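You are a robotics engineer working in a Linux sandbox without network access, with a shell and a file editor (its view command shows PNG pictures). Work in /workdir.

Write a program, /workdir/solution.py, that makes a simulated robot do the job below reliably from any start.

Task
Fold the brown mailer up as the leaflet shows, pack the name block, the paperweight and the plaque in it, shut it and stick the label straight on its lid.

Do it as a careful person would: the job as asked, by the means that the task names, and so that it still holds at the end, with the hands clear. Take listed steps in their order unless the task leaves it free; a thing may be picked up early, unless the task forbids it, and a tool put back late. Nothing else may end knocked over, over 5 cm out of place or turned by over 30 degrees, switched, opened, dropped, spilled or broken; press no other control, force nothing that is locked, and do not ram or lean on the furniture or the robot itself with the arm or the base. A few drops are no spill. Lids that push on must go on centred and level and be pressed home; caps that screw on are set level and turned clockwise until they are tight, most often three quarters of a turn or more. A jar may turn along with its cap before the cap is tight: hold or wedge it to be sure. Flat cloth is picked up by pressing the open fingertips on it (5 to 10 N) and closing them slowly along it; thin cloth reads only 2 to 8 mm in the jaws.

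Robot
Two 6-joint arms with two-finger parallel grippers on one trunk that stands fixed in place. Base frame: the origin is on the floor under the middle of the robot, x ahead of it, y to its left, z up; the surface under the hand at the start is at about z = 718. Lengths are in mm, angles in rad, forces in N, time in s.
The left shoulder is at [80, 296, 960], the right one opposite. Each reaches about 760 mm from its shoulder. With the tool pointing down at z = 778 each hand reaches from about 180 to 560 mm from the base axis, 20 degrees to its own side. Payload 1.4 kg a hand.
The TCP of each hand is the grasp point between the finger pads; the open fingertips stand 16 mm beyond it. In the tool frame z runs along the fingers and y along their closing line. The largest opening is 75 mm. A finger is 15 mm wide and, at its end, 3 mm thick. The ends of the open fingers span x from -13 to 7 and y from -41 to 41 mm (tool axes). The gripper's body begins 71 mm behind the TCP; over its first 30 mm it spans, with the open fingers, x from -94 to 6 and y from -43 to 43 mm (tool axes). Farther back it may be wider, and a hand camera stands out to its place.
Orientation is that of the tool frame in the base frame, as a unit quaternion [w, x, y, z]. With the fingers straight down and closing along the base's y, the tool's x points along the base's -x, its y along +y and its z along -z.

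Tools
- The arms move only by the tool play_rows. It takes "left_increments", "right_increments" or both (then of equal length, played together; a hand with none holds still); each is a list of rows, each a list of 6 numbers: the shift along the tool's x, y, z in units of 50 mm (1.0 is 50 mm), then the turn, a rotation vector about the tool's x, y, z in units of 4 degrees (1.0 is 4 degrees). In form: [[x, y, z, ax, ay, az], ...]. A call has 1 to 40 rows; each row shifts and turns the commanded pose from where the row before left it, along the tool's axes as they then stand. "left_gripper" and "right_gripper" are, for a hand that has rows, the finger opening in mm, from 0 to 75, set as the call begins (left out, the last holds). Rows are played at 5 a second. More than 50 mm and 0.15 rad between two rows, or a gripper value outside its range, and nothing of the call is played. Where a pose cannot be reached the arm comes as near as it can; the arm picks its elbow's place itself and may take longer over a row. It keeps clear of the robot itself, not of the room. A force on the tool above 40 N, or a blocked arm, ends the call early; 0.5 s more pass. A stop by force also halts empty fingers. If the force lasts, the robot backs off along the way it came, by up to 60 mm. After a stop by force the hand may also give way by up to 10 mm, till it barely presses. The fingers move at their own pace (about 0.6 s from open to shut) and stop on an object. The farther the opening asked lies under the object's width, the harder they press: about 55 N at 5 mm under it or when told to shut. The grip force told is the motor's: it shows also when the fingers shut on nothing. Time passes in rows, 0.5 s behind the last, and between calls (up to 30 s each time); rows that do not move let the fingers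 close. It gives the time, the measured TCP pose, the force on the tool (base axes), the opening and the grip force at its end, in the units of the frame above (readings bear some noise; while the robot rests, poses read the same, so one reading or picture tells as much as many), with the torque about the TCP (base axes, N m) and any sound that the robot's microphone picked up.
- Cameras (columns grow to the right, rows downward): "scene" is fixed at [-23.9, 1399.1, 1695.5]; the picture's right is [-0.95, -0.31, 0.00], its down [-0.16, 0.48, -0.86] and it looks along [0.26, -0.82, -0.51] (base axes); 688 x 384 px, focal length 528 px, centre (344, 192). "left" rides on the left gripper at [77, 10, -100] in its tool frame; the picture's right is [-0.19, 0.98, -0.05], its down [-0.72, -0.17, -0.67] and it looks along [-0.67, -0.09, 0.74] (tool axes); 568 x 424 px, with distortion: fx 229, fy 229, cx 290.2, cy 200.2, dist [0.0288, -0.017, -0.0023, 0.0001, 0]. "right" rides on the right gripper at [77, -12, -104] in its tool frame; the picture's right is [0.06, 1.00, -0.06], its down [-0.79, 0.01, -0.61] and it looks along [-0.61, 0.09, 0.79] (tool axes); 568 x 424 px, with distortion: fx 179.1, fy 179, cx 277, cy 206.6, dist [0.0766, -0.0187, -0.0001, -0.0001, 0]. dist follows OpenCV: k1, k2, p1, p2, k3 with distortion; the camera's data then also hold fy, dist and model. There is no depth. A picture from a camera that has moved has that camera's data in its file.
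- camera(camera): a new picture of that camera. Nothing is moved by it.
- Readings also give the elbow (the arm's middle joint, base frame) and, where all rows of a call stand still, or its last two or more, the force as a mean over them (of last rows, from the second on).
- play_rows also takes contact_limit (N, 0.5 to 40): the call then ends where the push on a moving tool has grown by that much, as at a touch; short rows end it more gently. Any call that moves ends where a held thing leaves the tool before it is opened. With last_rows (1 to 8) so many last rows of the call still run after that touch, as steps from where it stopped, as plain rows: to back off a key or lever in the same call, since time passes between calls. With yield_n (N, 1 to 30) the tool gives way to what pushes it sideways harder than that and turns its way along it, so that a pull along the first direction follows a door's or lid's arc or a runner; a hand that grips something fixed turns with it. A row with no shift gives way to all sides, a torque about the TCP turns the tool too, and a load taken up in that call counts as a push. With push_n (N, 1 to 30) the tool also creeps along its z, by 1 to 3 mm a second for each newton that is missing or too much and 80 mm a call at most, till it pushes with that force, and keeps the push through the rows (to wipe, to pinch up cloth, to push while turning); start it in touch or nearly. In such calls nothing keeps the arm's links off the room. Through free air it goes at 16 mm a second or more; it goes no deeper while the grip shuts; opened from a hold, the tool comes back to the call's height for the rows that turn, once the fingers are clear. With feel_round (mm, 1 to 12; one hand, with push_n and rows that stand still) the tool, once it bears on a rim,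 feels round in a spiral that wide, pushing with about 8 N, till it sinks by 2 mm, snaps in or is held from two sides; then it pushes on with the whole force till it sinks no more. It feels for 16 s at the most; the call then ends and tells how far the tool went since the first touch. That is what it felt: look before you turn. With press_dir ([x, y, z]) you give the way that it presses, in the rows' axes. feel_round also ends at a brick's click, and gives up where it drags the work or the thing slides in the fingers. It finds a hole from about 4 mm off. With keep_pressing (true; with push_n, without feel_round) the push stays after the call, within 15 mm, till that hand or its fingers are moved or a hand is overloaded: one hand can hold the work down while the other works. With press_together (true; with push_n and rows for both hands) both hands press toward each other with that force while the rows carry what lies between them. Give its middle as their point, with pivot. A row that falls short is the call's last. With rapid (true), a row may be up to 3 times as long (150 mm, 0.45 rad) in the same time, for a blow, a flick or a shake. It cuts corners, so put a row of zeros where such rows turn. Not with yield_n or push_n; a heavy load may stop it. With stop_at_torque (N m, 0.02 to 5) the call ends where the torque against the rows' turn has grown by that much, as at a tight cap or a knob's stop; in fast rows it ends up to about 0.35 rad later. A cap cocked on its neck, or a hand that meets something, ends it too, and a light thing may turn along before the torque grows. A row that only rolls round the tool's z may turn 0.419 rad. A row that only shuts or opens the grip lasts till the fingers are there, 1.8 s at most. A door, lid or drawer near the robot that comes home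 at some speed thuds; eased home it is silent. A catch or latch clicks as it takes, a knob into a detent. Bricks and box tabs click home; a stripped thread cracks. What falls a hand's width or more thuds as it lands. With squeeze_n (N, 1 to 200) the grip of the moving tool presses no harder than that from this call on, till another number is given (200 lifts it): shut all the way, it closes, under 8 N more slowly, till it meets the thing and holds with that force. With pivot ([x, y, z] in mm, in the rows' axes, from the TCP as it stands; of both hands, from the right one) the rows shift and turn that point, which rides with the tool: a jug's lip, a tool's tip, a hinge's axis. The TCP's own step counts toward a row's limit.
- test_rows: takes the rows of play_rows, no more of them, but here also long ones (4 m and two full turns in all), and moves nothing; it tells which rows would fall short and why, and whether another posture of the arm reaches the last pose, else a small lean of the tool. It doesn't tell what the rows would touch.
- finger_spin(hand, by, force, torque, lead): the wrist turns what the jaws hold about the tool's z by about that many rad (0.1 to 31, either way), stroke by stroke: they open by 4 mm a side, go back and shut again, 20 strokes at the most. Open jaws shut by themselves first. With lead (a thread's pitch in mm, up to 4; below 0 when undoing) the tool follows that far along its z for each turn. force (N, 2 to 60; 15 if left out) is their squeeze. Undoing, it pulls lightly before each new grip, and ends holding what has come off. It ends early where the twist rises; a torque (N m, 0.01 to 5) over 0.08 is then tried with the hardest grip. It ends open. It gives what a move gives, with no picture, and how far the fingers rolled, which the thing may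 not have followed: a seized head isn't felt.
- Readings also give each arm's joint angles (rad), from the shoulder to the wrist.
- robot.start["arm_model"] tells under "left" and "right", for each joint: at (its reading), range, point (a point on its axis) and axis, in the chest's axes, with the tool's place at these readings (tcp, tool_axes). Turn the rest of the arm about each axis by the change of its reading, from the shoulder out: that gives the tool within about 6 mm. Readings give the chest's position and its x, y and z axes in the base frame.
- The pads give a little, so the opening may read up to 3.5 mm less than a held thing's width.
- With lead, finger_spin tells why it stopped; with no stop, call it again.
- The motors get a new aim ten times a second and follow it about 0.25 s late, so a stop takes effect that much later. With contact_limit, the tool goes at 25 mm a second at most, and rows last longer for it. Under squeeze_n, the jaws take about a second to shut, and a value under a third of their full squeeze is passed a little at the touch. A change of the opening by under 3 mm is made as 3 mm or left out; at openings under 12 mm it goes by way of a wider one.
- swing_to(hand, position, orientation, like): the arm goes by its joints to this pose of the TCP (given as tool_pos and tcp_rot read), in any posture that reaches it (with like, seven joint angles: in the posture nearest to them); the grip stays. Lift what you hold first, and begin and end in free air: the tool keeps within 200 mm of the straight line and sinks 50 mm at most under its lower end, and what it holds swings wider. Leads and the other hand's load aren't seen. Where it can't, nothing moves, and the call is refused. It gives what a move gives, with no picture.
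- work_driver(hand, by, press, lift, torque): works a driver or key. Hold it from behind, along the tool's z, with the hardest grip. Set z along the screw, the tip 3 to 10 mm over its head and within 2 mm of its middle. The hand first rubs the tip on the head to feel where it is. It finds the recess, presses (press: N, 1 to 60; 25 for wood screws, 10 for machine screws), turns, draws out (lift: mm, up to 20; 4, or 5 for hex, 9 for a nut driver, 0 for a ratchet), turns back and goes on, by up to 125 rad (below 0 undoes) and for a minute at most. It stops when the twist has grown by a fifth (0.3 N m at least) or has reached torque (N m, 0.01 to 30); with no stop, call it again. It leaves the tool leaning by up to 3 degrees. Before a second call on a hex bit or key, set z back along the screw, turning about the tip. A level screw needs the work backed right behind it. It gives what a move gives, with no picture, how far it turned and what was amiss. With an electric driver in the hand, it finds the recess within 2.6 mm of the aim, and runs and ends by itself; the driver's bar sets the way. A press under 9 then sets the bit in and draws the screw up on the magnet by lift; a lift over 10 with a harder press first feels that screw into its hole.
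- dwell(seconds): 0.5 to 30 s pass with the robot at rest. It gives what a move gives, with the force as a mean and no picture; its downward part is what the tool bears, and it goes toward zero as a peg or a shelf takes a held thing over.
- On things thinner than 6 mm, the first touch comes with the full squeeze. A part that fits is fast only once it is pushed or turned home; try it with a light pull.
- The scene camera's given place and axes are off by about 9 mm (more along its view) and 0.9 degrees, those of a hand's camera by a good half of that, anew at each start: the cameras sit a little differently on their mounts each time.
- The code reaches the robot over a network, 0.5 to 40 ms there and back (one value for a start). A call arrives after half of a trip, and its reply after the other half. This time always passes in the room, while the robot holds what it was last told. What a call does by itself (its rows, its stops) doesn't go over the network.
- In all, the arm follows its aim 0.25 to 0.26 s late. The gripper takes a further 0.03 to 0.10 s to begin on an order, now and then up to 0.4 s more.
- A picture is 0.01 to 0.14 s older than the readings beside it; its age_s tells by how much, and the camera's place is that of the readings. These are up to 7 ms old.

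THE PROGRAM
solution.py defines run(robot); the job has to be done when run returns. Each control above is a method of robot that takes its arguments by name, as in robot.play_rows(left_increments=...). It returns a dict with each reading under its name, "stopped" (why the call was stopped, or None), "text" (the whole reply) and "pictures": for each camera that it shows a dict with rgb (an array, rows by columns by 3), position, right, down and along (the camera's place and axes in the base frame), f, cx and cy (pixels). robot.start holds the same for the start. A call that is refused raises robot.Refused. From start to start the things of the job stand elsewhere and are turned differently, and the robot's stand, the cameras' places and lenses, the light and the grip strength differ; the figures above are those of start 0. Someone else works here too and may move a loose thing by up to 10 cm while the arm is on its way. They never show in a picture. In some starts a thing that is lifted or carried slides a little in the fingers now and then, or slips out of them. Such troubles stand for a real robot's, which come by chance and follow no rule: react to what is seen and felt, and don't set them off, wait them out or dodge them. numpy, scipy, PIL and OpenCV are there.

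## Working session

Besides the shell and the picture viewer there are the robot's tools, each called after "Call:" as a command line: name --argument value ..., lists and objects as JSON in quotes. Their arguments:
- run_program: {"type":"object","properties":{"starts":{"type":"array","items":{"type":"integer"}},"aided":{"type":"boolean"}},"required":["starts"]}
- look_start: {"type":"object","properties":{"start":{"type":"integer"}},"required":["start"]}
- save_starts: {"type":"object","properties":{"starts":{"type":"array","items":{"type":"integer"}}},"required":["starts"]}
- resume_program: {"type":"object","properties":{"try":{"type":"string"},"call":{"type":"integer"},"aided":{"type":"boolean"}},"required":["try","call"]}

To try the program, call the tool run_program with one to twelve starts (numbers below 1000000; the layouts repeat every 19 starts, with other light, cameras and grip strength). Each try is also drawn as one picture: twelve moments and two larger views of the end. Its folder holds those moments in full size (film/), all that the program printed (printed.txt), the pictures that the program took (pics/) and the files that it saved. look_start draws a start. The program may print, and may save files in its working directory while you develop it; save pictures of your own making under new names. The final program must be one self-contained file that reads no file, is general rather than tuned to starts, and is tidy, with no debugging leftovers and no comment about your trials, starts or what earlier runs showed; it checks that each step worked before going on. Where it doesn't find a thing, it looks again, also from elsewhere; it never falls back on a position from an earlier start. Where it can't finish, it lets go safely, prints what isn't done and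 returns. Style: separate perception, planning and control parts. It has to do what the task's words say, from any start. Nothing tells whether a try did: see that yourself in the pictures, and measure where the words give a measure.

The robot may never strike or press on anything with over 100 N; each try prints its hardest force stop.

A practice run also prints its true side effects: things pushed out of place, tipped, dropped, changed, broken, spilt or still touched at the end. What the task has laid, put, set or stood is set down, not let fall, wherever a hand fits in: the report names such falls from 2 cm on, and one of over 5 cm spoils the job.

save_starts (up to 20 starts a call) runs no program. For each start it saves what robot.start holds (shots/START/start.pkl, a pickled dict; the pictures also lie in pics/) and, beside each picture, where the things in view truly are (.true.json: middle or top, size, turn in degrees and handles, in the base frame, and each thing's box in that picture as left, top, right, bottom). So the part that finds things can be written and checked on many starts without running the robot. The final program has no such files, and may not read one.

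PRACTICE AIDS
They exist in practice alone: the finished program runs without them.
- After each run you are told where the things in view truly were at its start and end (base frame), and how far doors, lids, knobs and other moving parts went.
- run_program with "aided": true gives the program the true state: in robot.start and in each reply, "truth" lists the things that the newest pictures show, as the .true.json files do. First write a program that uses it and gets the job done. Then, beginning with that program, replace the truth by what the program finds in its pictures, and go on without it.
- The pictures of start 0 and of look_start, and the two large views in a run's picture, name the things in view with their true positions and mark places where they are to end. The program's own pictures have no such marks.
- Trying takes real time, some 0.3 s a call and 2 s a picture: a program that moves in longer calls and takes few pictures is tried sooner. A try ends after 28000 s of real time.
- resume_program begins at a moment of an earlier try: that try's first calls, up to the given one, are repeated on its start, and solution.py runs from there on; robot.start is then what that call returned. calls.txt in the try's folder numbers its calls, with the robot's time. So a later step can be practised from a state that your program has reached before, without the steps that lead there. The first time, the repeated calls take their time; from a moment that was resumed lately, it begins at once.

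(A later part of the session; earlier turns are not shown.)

```bash
cd /workdir && cat src/sight.py src/belief.py
```

```text
from mailer import *

# ======================================================================================================
# Perception: single pictures
# ======================================================================================================


def linear(rgb):
    """Undoes, roughly, the way in which the cameras compress bright colours."""
    return -np.log(1 - (np.clip(rgb, 0, 255) + 6) / 296)


def warmth(tone):
    return tone[..., 0] - tone[..., 2]


def is_card(tone):
    return (warmth(tone) > np.interp(tone[..., 0], [-1.5, -.5], [.6, .36])) & (tone[..., 0] > -2.8)


def is_dark(tone):
    return (tone.mean(-1) < -1.3) & ~is_card(tone)


class View:
    """A hand camera's picture; a colour's tone is its logarithm relative to the table's colour."""

    def __init__(self, picture, reading):
        self.reading, self.hand = reading, reading.hand
        self.rgb = np.asarray(picture['rgb'], np.float32)
        self.focal = np.array([picture['f'], picture.get('fy', picture['f'])])
        self.centre = np.array([picture['cx'], picture['cy']])
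        self.distortion = np.array(picture.get('dist', np.zeros(5)), float)
        R = Rotation.from_matrix(np.column_stack([picture[k] for k in ('right', 'down', 'along')]))
        self.mount = inv(reading.pose) @ frame(R.as_matrix(), picture['position'])
        smooth = cv2.GaussianBlur(self.rgb, (0, 0), .8)
        self.white = linear(np.median(smooth[smooth[..., 2] >= np.percentile(smooth[..., 2], 88)], 0))
        self.tone = self.tone_of(smooth)
        self.card = np.where(is_card(self.tone), 1, np.where(is_dark(self.tone), 0, -1)).astype(np.float32)

    def tone_of(self, rgb):
        return np.log(linear(rgb) / self.white)

    def project(self, camera, points):
        local = apply(inv(camera), points)
        x, y = (local[..., i] / np.maximum(local[..., 2], 1e-3) for i in (0, 1))
        k1, k2, p1, p2, k3 = self.distortion
        r2 = np.minimum(x * x + y * y, 3.2)
        radial = 1 + r2 * (k1 + r2 * (k2 + r2 * k3))
        bent = np.stack([x * radial + 2 * p1 * x * y + p2 * (r2 + 2 * x * x),
                         y * radial + 2 * p2 * x * y + p1 * (r2 + 2 * y * y)], -1)
        return np.where(r2[..., None] < 3.2, bent * self.focal + self.centre, -1e3)

    def contains(self, pixels, border=6):
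        return ((pixels > border) & (pixels < np.array(self.rgb.shape[1::-1]) - 1 - border)).all(-1)


def sample(image, pixels, outside=0):
    """An image's values at a two-dimensional array of places (column, row)."""
    return cv2.remap(image, pixels.astype(np.float32), None, cv2.INTER_LINEAR, borderValue=(outside,) * 3)


def find_edges(view, pixels, normals, widths, reach, half=4):
    """Seeks along each normal for a face, a darker cut side of the given width, and a background.

    Gives the offsets tried, the misfit at each, and the tones on the near and the far side."""
    steps = np.arange(-reach - half, reach + half + .01, .5)
    line = pixels[:, None] + normals[:, None] * (steps[:, None] + widths[:, None, None] / 2)
    along = (normals[:, ::-1] * [-1, 1])[:, None]
    profile = np.mean([sample(view.rgb, line + k * along) for k in (-1, 0, 1)], 0)
    x = np.linspace(-half, half, 4 * half + 1) + widths[:, None] / 2
    face, beyond = special.ndtr(-x), special.ndtr(x - widths[:, None])
    basis = np.stack([face + .4 * (1 - face - beyond), beyond], 1)
    windows = np.lib.stride_tricks.sliding_window_view(profile, 4 * half + 1, 1)
    colours = windows @ np.linalg.pinv(basis)[:, None]
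    misfit = (((windows - colours @ basis[:, None]) ** 2).mean((2, 3)) + 2) / (windows.var(3).mean(2) + 2)
    return steps[2 * half:-2 * half], misfit, view.tone_of(colours[..., 0]), view.tone_of(colours[..., 1])


def best_edges(offsets, misfit, allowed):
    """The offset of the best allowed edge on each line, and whether it is a clear one."""
    best = np.where(allowed, misfit, 9).argmin(1)
    lines, inner = np.arange(len(best)), np.clip(best, 1, len(offsets) - 2)
    before, here, after = (misfit[lines, inner + k] for k in (-1, 0, 1))
    between = np.clip(.5 * (before - after) / np.maximum(before - 2 * here + after, 1e-9), -1, 1)
    return offsets[inner] + between / 2, (best == inner) & allowed[lines, best] & (here < .3)


def find_fingertip(view, mount, side):
    """The pixel of a finger's end, where it stands out against a bright ground."""
    sheet = grid([5], np.arange(-22, 22, .25) + side * (view.reading.gap / 2 + 1), np.arange(-12, 36, .25))
    sheet = sheet[0].swapaxes(0, 1)
    grey = cv2.GaussianBlur(sample(view.rgb, view.project(mount, sheet)).mean(-1), (0, 0), 1)
    dark = np.percentile(grey[:40], 5)
    ground = cv2.morphologyEx(cv2.GaussianBlur(grey, (0, 0), 3), cv2.MORPH_CLOSE, np.ones((1, 101)))
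    parts = ndimage.label(grey < (dark + ground) / 2)[0]
    if np.percentile(ground[60:], 10) < dark + 45 or not parts[20].any():
        return None
    finger = parts == np.bincount(parts[20][parts[20] > 0]).argmax()
    end = np.flatnonzero(finger.sum(1) >= 3).max(initial=0)
    if not 40 < end < len(grey) - 8 or not 8 < finger[end - 12].sum() < 36:
        return None
    rows = np.arange(end - 20, end - 3)
    middle = np.polyfit(rows, [sheet[row, finger[row], 1].mean() for row in rows], 1)
    return view.project(mount, np.array([5, np.polyval(middle, end), sheet[end, 0, 2]]))


def card_depth(frames, eye, points, own):
    """Where the rays to the points first meet another panel, as a share of the way (9: nowhere)."""
    to_panels = np.linalg.inv(frames)
    start = apply(to_panels, [eye])
    rays = apply(to_panels, points) - start
    share = -start[..., 2] / (rays[..., 2] + 1e-9)
    numbers = np.arange(len(NAMES))[:, None]
    hits = (share > 0) & (panel_at(start + rays * share[..., None]) == numbers) & (numbers != own)
    return np.where(hits, share, 9).min(0)
from sight import *

# ======================================================================================================
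# Perception: the errors of the arms, the mailer's place and its folds, in one Kalman filter
# ======================================================================================================

# For each arm: 6 joint offsets, 4 sags, shift and turn of its base, shift and turn of its camera.
ARM_MEAN = np.r_[np.zeros(6), .03, .15, .4, .6, np.zeros(12)]
ARM_SPREAD = np.r_[.7, 1, 1, 1.7, 1.7, 1.7, .05, .1, .2, .3, 5, 5, 5, .8, 1, .5, 4.5, 4.5, 5.5, .6, .6, .6]
JITTER_SPREAD = np.r_[.35, .35, .35, .12, .12, .12]
ARM = {'left': np.arange(16), 'right': np.arange(22, 38)}
MOUNT = {'left': np.arange(16, 22), 'right': np.arange(38, 44)}
BOX, FOLDS, JITTER, STATES = np.arange(44, 50), np.arange(50, 66), np.arange(66, 72), 72
PLACE = BOX[[0, 1, 5]]
TWIST_UNITS = np.array([1, 1, 1, DEG, DEG, DEG])
LINK_WEIGHTS = 9.8e-3 * np.array([1.3, 1, .4, .35, .7])
TABLE_HEIGHT = 720


def error_twists(hand, q):
    """How each error of an arm moves its tool."""
    T, places, joint_axes = forward(hand, q)
    masses = np.array([places[1:3].mean(0), places[2:4].mean(0), *places[4:], apply(T, [-44, 0, -110])])
    sag = [np.cross(LINK_WEIGHTS[j - 1:] @ (masses[j - 1:] - places[j]), -Z) @ joint_axes[j]
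           for j in range(1, 5)]
    joints = np.c_[np.cross(joint_axes, T[:3, 3] - places), joint_axes] * DEG
    base = np.c_[np.cross(np.eye(3), T[:3, 3] - places[0]), np.eye(3)] * DEG
    return np.vstack([joints, joints[1:5] * np.c_[sag], np.eye(3, 6), base])


Outline = namedtuple('Outline', 'panel point pixel normal width on_card')


def outline(view, camera, frames):
    """The mailer's edges as a camera should see them."""
    eye = camera[:3, 3]
    cut = EDGE_BEYOND < 0
    panel, point, normal = EDGE_PANEL[cut], EDGE_POINT[cut], EDGE_NORMAL[cut]
    facing = np.sign(dot(eye - folded(frames, panel, point), frames[panel, :3, 2]))[:, None] * Z
    point = point + HALF_CARD * facing
    pixel, ahead, beyond, below = (view.project(camera, folded(frames, panel, point + offset))
                                   for offset in (0, np.cross(Z, normal), normal, -2 * HALF_CARD * facing))
    across = unit(ahead - pixel)[:, ::-1] * [1, -1]
    across *= np.sign(dot(beyond - pixel, across))[:, None]
    depth = np.min([card_depth(frames, eye, folded(frames, panel, point + out * normal), panel)
                    for out in (4, 7)], 0)
    shown = view.contains(pixel) & (depth > 1.02)
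    width = np.maximum(dot(below - pixel, across), 0)
    return Outline(*(a[shown] for a in (panel, point, pixel, across, width, depth < 9)))


class Belief:
    def __init__(self):
        self.state = np.r_[ARM_MEAN, ARM_MEAN, 0, 0, TABLE_HEIGHT, np.zeros(25)]
        self.covariance = np.diag(np.r_[ARM_SPREAD, ARM_SPREAD, 50, 50, 8, .01, .01, 20, [.01] * 22] ** 2)

    def reset(self, which, value, spread):
        self.state[which] = value
        self.covariance[which, :] = self.covariance[:, which] = 0
        self.covariance[which, which] = np.square(spread)

    def doubt(self, which, spread):
        self.covariance[which, which] += np.square(spread)

    @property
    def box(self):
        x, y, z, roll, pitch, yaw = self.state[BOX]
        return frame(rot([roll * DEG, pitch * DEG, 0]) @ turn(2, yaw * DEG), (x, y, z))

    @property
    def angles(self):
        return dict(zip(HINGES, self.state[FOLDS]))

    @property
    def table(self):
        return self.state[BOX[2]] - HALF_CARD

    def tool(self, reading):
        """Where the tool truly is."""
        return nudged(reading.pose, self.state[ARM[reading.hand]] @ error_twists(reading.hand, reading.joints))

    def joints_for(self, hand, T):
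        """The joint readings at which the tool truly is at T."""
        q = inverse(hand, T)[0]
        for _ in range(2):
            q = inverse(hand, nudged(T, -self.state[ARM[hand]] @ error_twists(hand, q)))[0]
        return q

    def mount(self, view):
        return nudged(view.mount, self.state[MOUNT[view.hand]] * TWIST_UNITS)

    def camera(self, view):
        return nudged(self.tool(view.reading), self.state[JITTER] * TWIST_UNITS) @ self.mount(view)

    def see_fingertips(self, view):
        for side in (-1, 1):
            pixel = find_fingertip(view, self.mount(view), side)
            if pixel is None:
                continue
            tip = np.array([5.1, side * (view.reading.gap / 2 + 1.7), 15.7])
            expected = view.project(self.mount(view), tip)
            H = np.zeros((2, STATES))
            H[:, MOUNT[view.hand]] = np.transpose([view.project(nudged(self.mount(view), step), tip) - expected
                                                   for step in np.diag(TWIST_UNITS) / 10]) * 10
            weight = np.linalg.inv(H @ self.covariance @ H.T + .25 * np.eye(2))
            if (pixel - expected) @ weight @ (pixel - expected) < 20:
                gain = self.covariance @ H.T @ weight
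                self.state += gain @ (pixel - expected)
                self.covariance -= gain @ H @ self.covariance

    def sensitivity(self, view, frames, panels, points, slopes):
        """How the state moves points of the mailer in a picture, given their slopes in px/mm."""
        tool, eye = self.tool(view.reading), self.camera(view)[:3, 3]
        H = np.zeros((len(points), STATES))
        by_tool = -np.c_[slopes, np.cross(points - tool[:3, 3], slopes)]
        H[:, ARM[view.hand]] = by_tool @ error_twists(view.hand, view.reading.joints).T
        H[:, MOUNT[view.hand]] = -np.c_[slopes @ tool[:3, :3],
                                        np.cross(points - eye, slopes) @ tool[:3, :3] * DEG]
        H[:, JITTER] = by_tool * TWIST_UNITS
        H[:, BOX] = np.c_[slopes, np.cross(points - self.box[:3, 3], slopes) * DEG]
        for i, (hinge, T) in enumerate(zip(HINGES, frames[1:])):
            levers = np.cross(points - apply(T, PANELS[hinge].hinge), slopes)
            H[:, FOLDS[i]] = MOVED_BY[panels, i] * (levers @ T[:3, :3] @ np.cross(PANELS[hinge].outward, Z)) * DEG
        return H

    def see_mailer(self, view, guess=None, reaches=(12, 6, 3, 3), least=25):
        """Fits the state to the mailer's edges in a picture. Gives the number of edges that agree."""
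        self.reset(JITTER, 0, JITTER_SPREAD)
        prior, certainty = self.state.copy(), np.linalg.inv(self.covariance)
        if guess is not None:
            self.state[PLACE] = guess
        agreeing = 0
        for reach in reaches:
            edges = outline(view, self.camera(view), panel_frames(self.box, self.angles))
            agreeing = 0
            if len(edges.panel) < least:
                break
            offsets, misfit, near, far = find_edges(view, edges.pixel, edges.normal, edges.width, reach)
            allowed = (warmth(near) - warmth(far) > .2) & ~is_dark(near) & ~is_dark(far) & ~edges.on_card[:, None]
            offset, found = best_edges(offsets, misfit, allowed & (far.mean(-1) > near.mean(-1) - .9))
            if found.sum() < least:
                break
            panels, points, normals = edges.panel[found], edges.point[found], edges.normal[found]
            targets = edges.pixel[found] + normals * offset[found, None]
            for scale in np.maximum(.7, reach * .5 * .7 ** np.arange(6)):
                camera, frames = self.camera(view), panel_frames(self.box, self.angles)
                world = folded(frames, panels, points)
                pixels = view.project(camera, world)
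                errors = dot(pixels - targets, normals)
                slopes = np.transpose([dot(view.project(camera, world + axis / 10) - pixels, normals) * 10
                                       for axis in (X, Y, Z)])
                H = self.sensitivity(view, frames, panels, world, slopes)
                weighted = H.T / (.6 * (1 + (errors / scale) ** 2)) ** 2
                information = certainty + weighted @ H
                self.state -= np.linalg.solve(information, weighted @ errors + certainty @ (self.state - prior))
            agreeing = int((abs(errors) < 1).sum()) if (abs(errors) < 1).mean() > .6 else 0
        if agreeing < least:
            self.state = prior
            return 0
        self.covariance = np.linalg.inv(information)
        self.reset(JITTER, 0, JITTER_SPREAD)
        return agreeing

    def seek_mailer(self, view, places):
        """The one of these places (x, y, yaw) at which the mailer's shape suits the picture best."""
        camera, frames = self.camera(view), panel_frames(np.eye(4), self.angles)
        panels = EDGE_PANEL[EDGE_BEYOND < 0][::3]
        beside = folded(frames, panels, (EDGE_POINT + 16 * EDGE_NORMAL)[EDGE_BEYOND < 0][::3])
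        beside = beside[card_depth(frames, apply(inv(self.box), camera[:3, 3]), beside, panels) == 9]
        on = folded(frames, FACE_PANEL, FACE_POINT)[::7]
        card = cv2.GaussianBlur(view.card, (0, 0), 3)

        def share(points, some):
            return sample(card, view.project(camera, apply(level(some, self.box[2, 3]), points))).mean(1)

        places = places.reshape(-1, 3)
        scores = np.concatenate([share(on, some) - share(beside, some) / 2
                                 for some in np.array_split(places, len(places) // 2000 + 1)])
        return places[scores.argmax()], scores.max()

    def refind_mailer(self, view, reach, swing):
        best = self.state[PLACE]
        for span, turning in ((reach, swing), (reach / 4, swing / 3)):
            steps = np.linspace(-span, span, 11)
            best, _ = self.seek_mailer(view, best + grid(steps, steps, np.linspace(-turning, turning, 7)))
        return self.see_mailer(view, best)

    def discover_mailer(self, views):
        """Finds the flat blank anywhere on the table."""
        places = grid(np.arange(160, 660, 25), np.arange(-400, 401, 25), np.arange(-180, 180, 10))
        found = [(*self.seek_mailer(view, places), view) for view in views]
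        for place, _, view in sorted(found, key=lambda entry: -entry[1]):
            self.reset(PLACE, place, (60, 60, 20))
            if self.refind_mailer(view, 30, 9) > 90:
                return view
        return None
```

```bash
cd /workdir && cat src/route.py src/motion.py tools/harness.py tools/viz.py solution.py
```

```text
from belief import *

# ======================================================================================================
# Planning: ways for one arm
# ======================================================================================================


def joint_distance(a, b):
    return norm((a - b) * JOINT_LEVER)


def resample(points, lengths, step):
    """Evenly spaced points along a path whose legs have these lengths."""
    along = np.r_[0, np.cumsum(lengths)]
    stops = np.linspace(0, along[-1], int(along[-1] / step) + 2)
    return np.stack([np.interp(stops, along, column) for column in np.transpose(points)], 1)


def find_route(start, goal, room, berth):
    """Joint angles from start to goal that keep room(q) at the berth, by growing two random trees."""
    random = np.random.default_rng(0)
    at_start, at_goal = room(np.array([start, goal])) - 2

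    def roomy(q):
        near_ends = np.minimum(at_start + joint_distance(q, start) / 10, at_goal + joint_distance(q, goal) / 10)
        return (room(q) >= np.minimum(berth, near_ends)).all()

    def free(a, b):
        q = np.linspace(a, b, int(joint_distance(a, b) / 10) + 2)
        return roomy(q[::5]) and roomy(q)

    def nearest(branches, q):
        return branches[joint_distance(np.array([branch[-1] for branch in branches]), q).argmin()]

    def shortened(path):
        for _ in range(40):
            i, j = np.sort(random.choice(len(path) - 1, 2, replace=False))
            a, b = (path[k] + random.random() * (path[k + 1] - path[k]) for k in (i, j))
            if free(a, b):
                path = path[:i + 1] + [a, b] + path[j + 1:]

    if free(start, goal):
        return np.array([start, goal])
    trees = [[start]], [[goal]]
    for i in range(1500):
        aim = start + random.random() * (goal - start) + random.normal(size=6) * (60 + i / 2) / JOINT_LEVER
        aim = np.clip(aim, LIMITS[0] + .08, LIMITS[1] - .08)
        branch = nearest(trees[i % 2], aim)
        q = branch[-1] + (aim - branch[-1]) * min(1, 100 / joint_distance(aim, branch[-1]))
        if free(branch[-1], q):
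            trees[i % 2].append(branch + [q])
            other = nearest(trees[1 - i % 2], q)
            if free(q, other[-1]):
                return shortened((branch + [q] + other[::-1])[::-1 if i % 2 else 1])
    return None
from route import *

# ======================================================================================================
# Control: moving the arms
# ======================================================================================================

Key = namedtuple('Key', 'pose force', defaults=[np.zeros(3)])


def between(a, b, share):
    return Key(blend(a.pose, b.pose, share), a.force + share * (b.force - a.force))


def subdivide(start, stops, step, turning):
    """Puts enough keys between the stops, each a dict by hand, for all hands to move in small steps."""
    rows = []
    for stop in stops:
        count = 1 + int(max(max(norm(key.pose[:3, 3] - start[hand].pose[:3, 3]) / step,
                                norm(rotvec(key.pose[:3, :3] @ start[hand].pose[:3, :3].T)) / turning
                                + norm(key.force - start[hand].force) / 8) for hand, key in stop.items()))
        rows += [{hand: between(start[hand], key, (i + 1) / count) for hand, key in stop.items()}
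                 for i in range(count)]
        start = stop
    return rows


class Arms:
    """Takes the tools to true poses, with forces at the fingertips."""

    def __init__(self, robot, belief):
        self.robot, self.belief = robot, belief
        self.reading = {hand: Reading(robot.start, hand) for hand in HANDS}
        self.obstacles = lambda: []
        self.command, self.goal, self.lag = {}, {}, {}
        for hand in HANDS:
            self.rebase(hand)

    def call(self, control, **arguments):
        try:
            reply = getattr(self.robot, control)(**arguments)
        except self.robot.Refused as refusal:
            raise Setback(f'the robot refused: {refusal}') from refusal
        if 'clock' in reply:
            self.reading = {hand: Reading(reply, hand) for hand in HANDS}
        return reply

    def pose(self, hand):
        return self.belief.tool(self.reading[hand])

    def view(self, hand):
        return View(self.call('camera', camera=hand)['pictures'][hand], self.reading[hand])

    def rebase(self, hand):
        self.command[hand], self.goal[hand] = Key(self.reading[hand].pose), Key(self.pose(hand))
        self.lag[hand] = self.reading[hand].joints, np.zeros(6)

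    def synchronise(self, hand):
        """Rows are relative; one absolute move makes the commanded pose exactly known."""
        T = self.command[hand].pose
        self.call('swing_to', hand=hand, position=T[:3, 3].tolist(),
                  orientation=np.roll(Rotation.from_matrix(T[:3, :3]).as_quat(), 1).tolist())

    def order(self, hand, key):
        """The pose to command for a key, allowing for the arm's errors, softness and friction."""
        q = self.belief.joints_for(hand, key.pose)
        before, lag = self.lag[hand]
        self.lag[hand] = q, np.clip(lag + 1.5 * (q - before), -JOINT_LAG, JOINT_LAG)
        q = loaded(hand, q, key.force) + self.lag[hand][1]
        return Key(forward(hand, np.clip(q, LIMITS[0] + .01, LIMITS[1] - .01))[0])

    def play(self, stops, step=25, hold=0, **options):
        """Moves through stops, each a dict of keys by hand, and rests for some rows at the last."""
        rows = subdivide(self.goal, stops + stops[-1:] * hold, step, .12)
        rows = subdivide(self.command, [{hand: self.order(hand, key) for hand, key in row.items()}
                                        for row in rows], 49, .145)
        self.goal.update(stops[-1])
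        for first in range(0, len(rows), 40):
            increments = {hand + '_increments': [] for hand in rows[0]}
            for row in rows[first:first + 40]:
                for hand, key in row.items():
                    move = inv(self.command[hand].pose) @ key.pose
                    increments[hand + '_increments'].append(
                        np.r_[move[:3, 3] / 50, rotvec(move[:3, :3]) / (4 * DEG)].tolist())
                self.command.update(row)
            reply = self.call('play_rows', **increments, **options)
            if reply['stopped'] or 'short by' in reply['text']:
                if 'held thing' not in reply['text']:
                    for hand in rows[0]:
                        self.rebase(hand)
                    raise Setback(f'a move ended early ({reply["stopped"] or "out of reach"})')
                for hand in rows[0]:
                    self.rebase(hand)
                return self.play(stops[-1:], step, hold, **options)

    def travel(self, hand, T, gap):
        """Goes to a pose on a way that keeps clear of everything."""
        other, solids = OTHER[hand], TRUNK + self.obstacles()
        other_arm = balls(other, inverse(other, self.pose(other))[0], self.reading[other].gap)

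        def room(q):
            arm = balls(hand, q, gap)
            return np.minimum(clearance(*arm, solids), apart(arm, other_arm) - 10)

        for berth in (22, 8):
            path = find_route(inverse(hand, self.goal[hand].pose)[0], inverse(hand, T)[0], room, berth)
            if path is not None:
                poses = forward(hand, resample(path, joint_distance(path[1:], path[:-1]), 24))[0]
                return self.play([{hand: Key(pose)} for pose in poses[1:]], 45, **{hand + '_gripper': gap})
        raise Setback(f'no free way for the {hand} hand')
"""development only: logs calls, saves observations"""
import sys,pickle,os,time,json; sys.path.insert(0,'/workdir/src')
import numpy as np,cv2
np.set_printoptions(precision=1,suppress=True,linewidth=200)
SHORT={'front wall':'front','back wall':'back','lid':'lid','tuck flap':'tuck'}
for a in ('left ','right '):
    for u,w in {'front ear':'front ear','back ear':'back ear','lid wing':'wing','outer wall':'outer','wall top':'top','inner wall':'inner'}.items(): SHORT[a+u]=a+w
def tight(o): return ' '.join(o.replace('. ',' ').replace('.]',']').split()).replace('[ ','[').replace(' ]',']').replace('-0 ','0 ')
class Spy:
    def __init__(s,robot,n=0):
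        s.robot=robot; s.start=s.r=robot.start; s.Refused=robot.Refused; s.n=n; s.truth={}; s.fresh={}; s.note(s.r); s.tag=''; s.belief=None; s.f=open('log.txt','w'); os.makedirs('obs',exist_ok=True)
    def log(s,*a): print(tight(' '.join(map(str,a))),file=s.f,flush=True)
    def note(s,r):
        if 'truth' in r: s.fresh={SHORT.get(t['name'][13:],t['name']):t for t in r['truth']}; s.truth.update(s.fresh)
    def __getattr__(s,name):
        def f(**kw):
            s.n+=1; r=getattr(s.robot,name)(**kw); s.note(r)
            if 'clock' in r: s.r={k:v for k,v in r.items() if k not in('pictures','truth','text')}
            for l in r['text'].split('\n'):
                if not l.startswith(('clock','left_','right_','chest','taken','left joints','right joints')): s.log('>',s.n,l[:200])
            if name=='camera':
                h=kw['camera']; p=dict(r['pictures'][h]); p['rgb']=cv2.imencode('.jpg',np.asarray(p['rgb']),[cv2.IMWRITE_JPEG_QUALITY,98,cv2.IMWRITE_JPEG_SAMPLING_FACTOR,0x111111])[1]
                b=s.belief and (s.belief.state,s.belief.covariance)
                pickle.dump((h,p,s.r,b,s.truth,list(s.fresh),s.tag),open('obs/%04d.pkl'%s.n,'wb'))
            elif getattr(s.__dict__.get('after'),'__call__',None): s.after(name,kw)
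            return r
        return f
import sys,pickle,glob,time,json; sys.path.insert(0,'/workdir/src')
from belief import *
np.set_printoptions(precision=1,suppress=True,linewidth=200)
def layout(i):
    T={}
    for f in glob.glob(f'/workdir/shots/{i}/**/*.true.json',recursive=True):
        d=json.load(open(f)); d=d if isinstance(d,list) else d.get('things',d)
        for t in d: T[t['name']]=t
    return T
def draw(b,v,k=1.,text='',all=False):
    im=cv2.resize(v.rgb.astype(np.uint8),None,fx=k,fy=k,interpolation=cv2.INTER_CUBIC)
    e=outline(v,b.camera(v),panel_frames(b.box,b.angles))
    for p,o in zip(e.pixel,e.on_card): 
        x,y=np.round((p+.5)*k-.5).astype(int); im[y:y+2,x:x+2]=(255,0,0) if o else (0,0,255)
    im=np.ascontiguousarray(im[::-1,::-1]); cv2.putText(im,text,(3,16),0,.55,(255,0,0),2); return im
def sheet(ims,cols,name='a'):
    h=max(i.shape[0] for i in ims); w=max(i.shape[1] for i in ims); rows=-(-len(ims)//cols); o=np.zeros((rows*h,cols*w,3),np.uint8)
    for k,i in enumerate(ims): o[k//cols*h:k//cols*h+i.shape[0],k%cols*w:k%cols*w+i.shape[1]]=i
    cv2.imwrite(f'/workdir/v/{name}.png',o[...,::-1])
def load(f):
    h,p,r,st,truth,fresh,tag=pickle.load(open(f,'rb')); p['rgb']=cv2.imdecode(p['rgb'],1); v=View(p,Reading(r,h)); b=Belief()
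    if st: b.state,b.covariance=st[0].copy(),st[1].copy()
    v.b,v.truth,v.fresh,v.tag,v.n,v.r=b,truth,fresh,tag,int(f[-8:-4]),r; return v
def obs(run): return sorted(glob.glob(f'/workdir/runs/{run}/obs/*.pkl'))
import sys; sys.path.insert(0,'/workdir/tools')
from harness import *
from motion import *
def run(robot):
    spy=Spy(robot); b=spy.belief=Belief(); arms=Arms(spy,b); t0=time.time()
    for h in HANDS:
        try: arms.synchronise(h)
        except Setback as e: print(e)
    V=[]; spy.tag='survey'
    for az,*pitch in ((-.25,-.1,1.85,1.42),(-.25,-.25,1.85,1.15),(.7,-.25,1.85,1.15),(.45,.15,1.55,1.42)):
        for h in HANDS: arms.travel(h,forward(h,np.array([-SIDE[h]*az,*pitch,0,0]))[0],75)
        for h in HANDS: V.append(arms.view(h)); b.see_fingertips(V[-1])
    f=b.discover_mailer(V[4:]); n=[b.refind_mailer(v,50,9) for v in V[::-1] if v is not f]
    def err():
        m=spy.truth['brown mailer']; e=b.state[PLACE]-[*m['centre'][:2],m['yaw']]; e[2]=wrap(e[2]); return np.r_[e,b.box[2,3]-m['centre'][2]]
    spy.log(n,err())
    t=spy.truth['label']; L=level([*t['centre'][:2],t['yaw']],t['centre'][2])
    S=[solid(L,(-60,-40,-76),(60,102,0)),solid(np.eye(4),(-900,-900,0),(900,900,b.table+18)),solid(np.eye(4),(570,-900,0),(900,900,1000))]
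    if 'leaflet' in spy.truth: t=spy.truth['leaflet']; S.append((level([*t['centre'][:2],t['yaw']],t['centre'][2]),np.array(t['size'])/2))
    arms.obstacles=lambda:S; rng=np.random.default_rng(0); spy.tag='cal'
    rest={h:forward(h,np.array([SIDE[h]*.1,-.25,1.85,1.3,0,0]))[0] for h in HANDS}
    arms.travel('right',rest['right'],75)
    for h in HANDS:
        c=apply(b.box,[0,50,0]); d=SHOULDER[h]-c; home=np.arctan2(d[1],d[0])/DEG
        T=np.array([tool_at(c+[*rng.normal(0,70,2),rng.uniform(70,130)],leaning(home+rng.uniform(-80,80),rng.uniform(0,50),home+rng.uniform(-90,90))) for _ in range(600)])
        q,m=inverse(h,T); v=V[h=='right']; px=np.array([v.project(t@v.mount,c) for t in T])
        ok=(m>.2)&(clearance(*balls(h,q,75),TRUNK+S)>30)&(abs(px-[284,130])<[130,70]).all(1)&(apart(balls(h,q,75),balls(OTHER[h],arms.reading[OTHER[h]].joints,75))>40)
        q,T=q[ok],T[ok]; got=[int(norm(q-q.mean(0)).argmin())]
        while len(got)<5: got.append(int(norm(q[:,None]-q[got]).min(1).argmax()))
        n=[]
        for i in sorted(got,key=lambda i:q[i,5]):
            arms.travel(h,T[i],75); v=arms.view(h); b.see_fingertips(v); n.append(b.see_mailer(v))
        spy.log(h,ok.sum(),n,err()); arms.travel(h,rest[h],75)
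    del S[2]
    def close(h,p,az,height,tag):
        C=[(tool_at(p+height*Z-off*heading(az+a),leaning(az+w,le,az+a)),abs(a)+le*1.5+abs(w)/3) for a in range(-60,61,20) for w in (-60,-30,0,30,60) for le in (0,15,30,45) for off in [(height+116)*np.tan((15+le)*DEG)*-1+77+116*np.sin(le*DEG)]]
        T=np.array([c[0] for c in C]); q,m=inverse(h,T); ok=(m>.1)&(clearance(*balls(h,q,75),TRUNK+S)>20)
        if not ok.any(): return print('no look',tag)
        arms.travel(h,T[np.where(ok,[c[1] for c in C],1e9).argmin()],75); spy.tag=tag; arms.view(h)
    close('right',L[:3,3],place_of(L)[2]-90,50,'label'); arms.travel('right',rest['right'],75)
    for n in ('name block','paperweight','plaque'):
        p=np.array(spy.truth[n]['centre']); d=SHOULDER['left']-p; close('left',p,np.arctan2(d[1],d[0])/DEG,60,n)
    S[1]=solid(np.eye(4),(-900,-900,0),(900,900,b.table))
    # two-finger slide
    p0=b.state[PLACE].copy(); d=np.r_[unit([370,0]-p0[:2])*30,-20]; path=level(p0+np.linspace(0,1,10)[:,None]*d,b.box[2,3])
    pts=[(k*x,y,1.3) for k in (1,-1) for x,y in ((176,0),(110,78),(110,-78),(100,170))]+[(0,236,1.3)]; G={}
    for h in HANDS:
        G[h]=[]
        for p in pts:
            w=apply(path[5],p); v=SHOULDER[h]-w; az=np.arctan2(v[1],v[0])/DEG
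            for le,ca in ((14,0),(14,-60*SIDE[h]),(25,0)):
                K=inv(path[5])@tool_at(w,leaning(az+ca,le,az+ca)); q,m=inverse(h,path@K)
                if m.min()>.15 and clearance(*balls(h,q,0),TRUNK+S[:1]+S[2:]).min()>20: G[h].append((p,K,balls(h,q,0))); break
    A,B=max(((a,c) for a in G['left'] for c in G['right'] if apart(a[2],c[2]).min()>30),key=lambda e:norm(np.subtract(e[0][0],e[1][0])))
    K={'left':A[1],'right':B[1]}
    for F,P in ((7,path),(10,path[::-1])):
        for h in HANDS: arms.travel(h,shift(0,0,25)@P[0]@K[h],0)
        m0=spy.truth['brown mailer']
        arms.play([{h:Key(shift(0,0,z)@P[0]@K[h],-f*Z) for h in HANDS} for z,f in ((6,0),(0,0),(0,F))],hold=1)
        tip=lambda M,h:apply(M@K[h],fingertip())
        arms.play([{h:Key(M@K[h],F*((.6 if F<9 else .45)*unit(tip(N,h)-tip(O,h))-Z)) for h in HANDS} for M,O,N in zip(P,[P[0],*P],[*P[1:],P[-1]])],hold=1)
        fz=[round(arms.reading[h].force[2]) for h in HANDS]; e=[(apply(arms.pose(h),fingertip())-tip(P[-1],h)).round() for h in HANDS]
        arms.play([{h:Key(shift(0,0,z)@P[-1]@K[h]) for h in HANDS} for z in (0,5,40)]); spy.tag='slid'; arms.view('left'); m1=spy.truth['brown mailer']
        spy.log(tight(f"slide {A[0][:2]} {B[0][:2]} want {(P[-1]-P[0])[:2,3].round()} got {np.subtract(m1['centre'],m0['centre'])[:2]} {m1['yaw']-m0['yaw']} F{fz} {e[0]} {e[1]}"))
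    print(time.time()-t0)
```

```bash
cd /workdir && cat src/geometry.py src/arm.py src/mailer.py
```

```text
from collections import Counter, namedtuple
from itertools import product

import cv2
import numpy as np
from scipy import ndimage, optimize, special
from scipy.spatial.transform import Rotation

# ======================================================================================================
# Geometry (mm, N; angles in degrees, but joint angles and rotation vectors in rad)
# ======================================================================================================

DEG = np.pi / 180
X, Y, Z = np.eye(3)


class Setback(Exception):
    """A step did not go as meant: the hands let go, and the job is looked at anew."""


def norm(v):
    return np.linalg.norm(v, axis=-1)


def unit(v):
    return np.asarray(v, float) / (norm(v)[..., None] + 1e-12)


def dot(a, b):
    return (a * b).sum(-1)


def wrap(degrees, period=360):
    return (degrees + period / 2) % period - period / 2


def grid(*axes):
    return np.stack(np.meshgrid(*axes, indexing='ij'), -1).astype(float)


def heading(azimuth):
    return np.array([np.cos(azimuth * DEG), np.sin(azimuth * DEG), 0])


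def turn(axis, angle):
    """Rotation matrices about coordinate axis 0, 1 or 2."""
    R = np.zeros(np.shape(angle) + (3, 3))
    i, j = (axis + 1) % 3, (axis + 2) % 3
    R[..., axis, axis] = 1
    R[..., i, i] = R[..., j, j] = np.cos(angle)
    R[..., j, i], R[..., i, j] = np.sin(angle), -np.sin(angle)
    return R


def rot(vector):
    return cv2.Rodrigues(np.asarray(vector, float))[0]


def rotvec(R):
    return Rotation.from_matrix(R).as_rotvec()


def axes(z, x):
    """The rotation with this z axis and its x axis as near to x as may be."""
    y = unit(np.cross(z, x))
    return np.column_stack([np.cross(y, unit(z)), y, unit(z)])


def frame(R, p=(0, 0, 0)):
    T = np.zeros(np.broadcast_shapes(np.shape(R)[:-2], np.shape(p)[:-1]) + (4, 4))
    T[..., :3, :3], T[..., :3, 3], T[..., 3, 3] = R, p, 1
    return T


def shift(x, y, z):
    return frame(np.eye(3), (x, y, z))


def level(place, height):
    """Level frames from places (x, y, yaw)."""
    place = np.asarray(place, float)
    return frame(turn(2, place[..., 2] * DEG), place * [1, 1, 0] + height * Z)


def place_of(T):
    return np.array([T[0, 3], T[1, 3], np.arctan2(T[1, 0], T[0, 0]) / DEG])


def about(point, axis, degrees):
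    R = rot(unit(axis) * degrees * DEG)
    return frame(R, point - R @ point)


def inv(T):
    return frame(T[:3, :3].T, -T[:3, :3].T @ T[:3, 3])


def apply(T, points):
    """Points in one frame, or a list of points in each of many frames."""
    origin = T[:3, 3] if T.ndim == 2 else T[..., None, :3, 3]
    return np.asarray(points, float) @ np.swapaxes(T[..., :3, :3], -1, -2) + origin


def nudged(T, twist):
    return frame(rot(twist[3:]) @ T[:3, :3], T[:3, 3] + twist[:3])


def blend(A, B, share):
    return nudged(A, share * np.r_[B[:3, 3] - A[:3, 3], rotvec(B[:3, :3] @ A[:3, :3].T)])


def solid(T, low, high):
    """A cuboid, as the frame of its middle and its half sizes."""
    return T @ shift(*np.add(low, high) / 2), np.subtract(high, low) / 2


def clearance(centres, radii, solids):
    """The least distance between sets of balls and some cuboids."""
    least = np.full(centres.shape[:-2], 1e3)
    for T, half in solids:
        out = abs((centres - T[:3, 3]) @ T[:3, :3]) - half
        least = np.minimum(least, (norm(np.maximum(out, 0)) + np.minimum(out.max(-1), 0) - radii).min(-1))
    return least


def apart(first, second):
    """The least distance between two sets of balls."""
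    (a, a_radii), (b, b_radii) = first, second
    square = dot(a, a)[..., :, None] + dot(b, b)[..., None, :] - 2 * a @ np.swapaxes(b, -1, -2)
    return (np.sqrt(np.maximum(square, 0)) - a_radii[:, None] - b_radii).min((-1, -2))
from geometry import *

# ======================================================================================================
# Model of the robot
# ======================================================================================================

HANDS = ('left', 'right')
SIDE = {'left': 1, 'right': -1}
OTHER = {'left': 'right', 'right': 'left'}
SHOULDER = {hand: np.array([60, 300 * SIDE[hand], 960.]) for hand in HANDS}
LIMITS = np.array([[-2.5, -1.535, .28, -1.535, -1.535, -2.059], [2.5, 2.059, 3.05, 1.535, 1.535, 2.059]])
UPPER_ARM, FOREARM, CRANK, WRIST = 264, np.hypot(60, 245), np.arctan2(60, 245), 74
WRIST_TO_TCP = np.array([44, 0, 166.3])
JOINT_LEVER = np.array([450, 450, 350, 250, 200, 130.])
JOINT_STIFFNESS = np.array([290, 280, 225, 13.2, 13.2, 13.2]) * 1e3
JOINT_LAG = np.array([.002, .002, .002, .009, .009, .009])
FINGER_BALLS = np.array([(1, 1.5, 10, 6), (-6, 2, -4, 11), (-4, 5, -24, 11), (-26, 5, -26, 12),
                         (-8, 10, -50, 15), (-40, 10, -52, 17), (-74, 10, -58, 18)])
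HAND_BALLS = np.array([(x, y, -88, 31) for x in (-21, -67) for y in (-20, 20)]
                      + [(-44, 0, -125, 36), (-44, 0, -166, 36), (35, 0, -111, 16), (82, 0, -110, 24)])
TRUNK = [solid(np.eye(4), (-200, -432, 790), (160, 432, 862)),
         solid(np.eye(4), (0, -360, 860), (120, -240, 1000)),
         solid(np.eye(4), (0, 240, 860), (120, 360, 1000))]


def fingertip(offset=0):
    """A point of the fingers' ends, this far along their closing line."""
    return np.array([1, offset, 16.])


def leaning(toward, by, camera):
    """A tool that points down with its camera toward one azimuth, then leans its wrist toward another."""
    return rot(by * DEG * heading(toward + 90)) @ axes(-Z, heading(camera))


def tool_at(point, R, offset=0):
    return frame(R, point - R @ fingertip(offset))


def forward(hand, q):
    """Tool frames, joint places and joint axes for joint angles."""
    base = turn(2, q[..., 0])
    places = [SHOULDER[hand] + reach * base[..., 0] for reach in (0, 20)]
    for length, pitch in ((UPPER_ARM, q[..., 1]), (FOREARM, q[..., 1] + q[..., 2] - CRANK),
                          (WRIST, q[..., 1:4].sum(-1))):
        link = base @ turn(1, pitch)
        places.append(places[-1] + length * link[..., 2])
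    R = link @ turn(0, q[..., 4]) @ turn(2, q[..., 5])
    return (frame(R, places[-1] + R @ WRIST_TO_TCP), np.stack(places + places[-1:], -2),
            np.stack([base[..., 2]] + 3 * [base[..., 1]] + [link[..., 0], R[..., 2]], -2))


def inverse(hand, T):
    """Joint angles for tool frames, and how far they stay from the limits (below 0: out of reach)."""
    wrist = T[..., :3, 3] - T[..., :3, :3] @ WRIST_TO_TCP - SHOULDER[hand]
    azimuth = np.arctan2(wrist[..., 1], wrist[..., 0])
    R = turn(2, -azimuth) @ T[..., :3, :3]
    pitch = np.arctan2(R[..., 0, 2], R[..., 2, 2]) % (2 * np.pi)
    out, up = norm(wrist[..., :2]) - 20 - WRIST * np.sin(pitch), wrist[..., 2] - WRIST * np.cos(pitch)
    stretch = (out ** 2 + up ** 2 - UPPER_ARM ** 2 - FOREARM ** 2) / (2 * UPPER_ARM * FOREARM)
    bend = np.arccos(np.clip(stretch, -1, 1))
    rise = np.arctan2(out, up) - np.arctan2(FOREARM * np.sin(bend), UPPER_ARM + FOREARM * np.cos(bend))
    q = np.stack([azimuth, rise, bend + CRANK, pitch - rise - bend - CRANK,
                  -np.arcsin(np.clip(R[..., 1, 2], -1, 1)), np.arctan2(R[..., 1, 0], R[..., 1, 1])], -1)
    return q, np.minimum(np.minimum(q - LIMITS[0], LIMITS[1] - q).min(-1), 2 * (.99 - stretch))


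def loaded(hand, q, force):
    """The joint angles to ask for, so that the soft arm rests at q and its fingertips exert the force."""
    T, places, joint_axes = forward(hand, q)
    tip = T[..., :3, :3] @ fingertip() + T[..., :3, 3]
    return q + dot(np.cross(joint_axes, tip[..., None, :] - places), force[..., None, :]) / JOINT_STIFFNESS


def balls(hand, q, gap):
    """Centres and radii of balls that cover the fingers, the hand and the forearm."""
    T, places, joint_axes = forward(hand, q)
    finger = FINGER_BALLS + [0, gap / 2, 0, 0]
    tool = np.vstack([finger, finger * [1, -1, 1, 1], HAND_BALLS])
    elbow, knuckle, wrist = (places[..., i, :] for i in (2, 3, 4))
    arm = [wrist - 66 * joint_axes[..., 4, :], (wrist + knuckle) / 2 - 34 * joint_axes[..., 4, :]]
    arm += [knuckle + share * (elbow - knuckle) for share in (0, .25, .5, .75, 1)]
    return (np.concatenate([apply(T, tool[:, :3]), np.stack(arm, -2)], -2),
            np.r_[tool[:, 3], 37, 28, 48, 36, 36, 45, 55])


class Reading:
    """What the motors of one arm tell."""

    def __init__(self, reply, hand):
        w, *xyz = reply[hand + '_tcp_rot']
        self.hand = hand
        self.pose = frame(Rotation.from_quat([*xyz, w]).as_matrix(), reply[hand + '_tool_pos'])
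        self.joints = inverse(hand, self.pose)[0]
        self.gap = reply[hand + '_finger_gap']
        self.force = np.array(reply[hand + '_ft_force'])
from arm import *

# ======================================================================================================
# Model of the mailer: origin in the middle of its floor, x to its right, y toward its lid
# ======================================================================================================

HALF_CARD = 1.5
Panel = namedtuple('Panel', 'parent hinge outward outline')


def cut_panels():
    def mirrored(outline):
        return [(-x, y) for x, y in outline[::-1]]

    middle = {
        'floor': (None, 0, [(88, -53.5), (88, 53.5)]),
        'front': ('floor', -53.5, [(4, -97), (8, -99.5), (10.5, -103.5), (11, -107.5), (85, -107.5),
                                   (85, -53.5)]),
        'back': ('floor', 53.5, [(85, 53.5), (85, 108.5), (77, 108.5)]),
        'lid': ('back', 108.5, [(77, 108.5), (77, 204), (77, 212), (72.5, 212)]),
        'tuck': ('lid', 212, [(72.5, 212), (71.7, 240), (69, 249.7), (62.2, 257), (52, 260.5)])}
    ear = [(85, 56.5), (130, 56.5), (133.5, 59.5), (133.5, 90.6), (109, 104), (85, 106)]
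    sides = {
        'front ear': ('front', 85, [(x, -y) for x, y in ear[::-1]]),
        'back ear': ('back', 85, ear),
        'wing': ('lid', 77, [(77, 110), (84, 112), (96, 119.3), (108, 130.7), (122.3, 154.5), (122.3, 189),
                             (77, 205)]),
        'outer': ('floor', 88, [(88, -54.5), (143, -54.5), (143, -50.5), (143, 50.5), (143, 54.5),
                                (88, 54.5)]),
        'top': ('outer', 143, [(143, -50.5), (150, -50.5), (150, 50.5), (143, 50.5)]),
        'inner': ('top', 150, [(150, -50.5), (202, -47.5), (202, -36), (204.5, -34), (204.5, -20), (202, -18),
                               (202, 18), (204.5, 20), (204.5, 34), (202, 36), (202, 47.5), (150, 50.5)])}
    panels = {name: Panel(parent, y * Y, np.sign(y) * Y, np.array(half + mirrored(half)))
              for name, (parent, y, half) in middle.items()}
    for (side, sign), (name, (parent, x, outline)) in product((('right ', 1), ('left ', -1)), sides.items()):
        panels[side + name] = Panel(side + parent if parent in sides else parent, sign * x * X, sign * X,
                                    np.array(outline if sign > 0 else mirrored(outline), float))
    return panels


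PANELS = cut_panels()
NAMES = list(PANELS)
HINGES = NAMES[1:]
SLOTS = [np.array([(78.5, 16), (78.5, 38), (83.5, 38), (83.5, 16)])[::i * j] * (i, j)
         for i, j in product((1, -1), repeat=2)]


def draw_blank():
    sheet = np.zeros((800, 880), np.uint8)
    for number, panel in enumerate(PANELS.values()):
        cv2.fillPoly(sheet, [np.round((panel.outline + [220, 120]) * 2).astype(np.int32)], number + 1)
    return sheet.astype(int) - 1


BLANK = draw_blank()


def panel_at(points):
    """The number of the panel at points of the flat blank, or -1."""
    cell = np.clip(np.round((points[..., :2] + [220, 120]) * 2), 0, [879, 799]).astype(int)
    return BLANK[cell[..., 1], cell[..., 0]]


def hangs_on(name, hinge):
    return name is not None and (name == hinge or hangs_on(PANELS[name].parent, hinge))


def panel_frame(name, angles):
    """Takes a panel's points from the flat blank to where the folds put them."""
    panel = PANELS[name]
    if panel.parent is None:
        return np.eye(4)
    fold = about(panel.hinge, (panel.outward[1], -panel.outward[0], 0), angles.get(name, 0))
    return panel_frame(panel.parent, angles) @ fold


def panel_frames(box, angles):
    return box @ np.array([panel_frame(name, angles) for name in NAMES])


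def folded(frames, numbers, points):
    return np.einsum('nij,nj->ni', frames[numbers, :3, :3], points) + frames[numbers, :3, 3]


def panel_solids(box, angles):
    return [solid(T, np.r_[panel.outline.min(0), -HALF_CARD], np.r_[panel.outline.max(0), HALF_CARD])
            for T, panel in zip(panel_frames(box, angles), PANELS.values())]


def sample_edges(step=5):
    """Points along the panels' borders: panel, place, outward normal, and the panel beyond (or -1)."""
    samples = []
    for number, panel in enumerate(PANELS.values()):
        for outline in [panel.outline] + ([] if panel.parent else SLOTS):
            corners = np.c_[outline, np.zeros(len(outline))]
            for a, b in zip(corners, np.roll(corners, -1, 0)):
                count = max(1, int(norm(b - a) / step - 1)) if norm(b - a) >= 7 else 0
                samples += [(number, (a + b) / 2 + unit(b - a) * step * (i - (count - 1) / 2),
                             np.cross(unit(b - a), Z)) for i in range(count)]
    numbers, points, normals = map(np.array, zip(*samples))
    return numbers, points, normals, panel_at(points + normals)


def sample_faces(step=12):
    points = grid(np.arange(-198, 200, step), np.arange(-102, 260, step), [0]).reshape(-1, 3)
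    points = points[panel_at(points) >= 0]
    return panel_at(points), points


EDGE_PANEL, EDGE_POINT, EDGE_NORMAL, EDGE_BEYOND = sample_edges()
FACE_PANEL, FACE_POINT = sample_faces()
MOVED_BY = np.array([[hangs_on(name, hinge) for hinge in HINGES] for name in NAMES])


def swap_sides(angles):
    """The folds of the mailer's mirror image."""
    def twin(name):
        side, _, part = name.partition(' ')
        return f'{OTHER[side]} {part}' if part else name

    return {twin(name): angle for name, angle in angles.items()}
```

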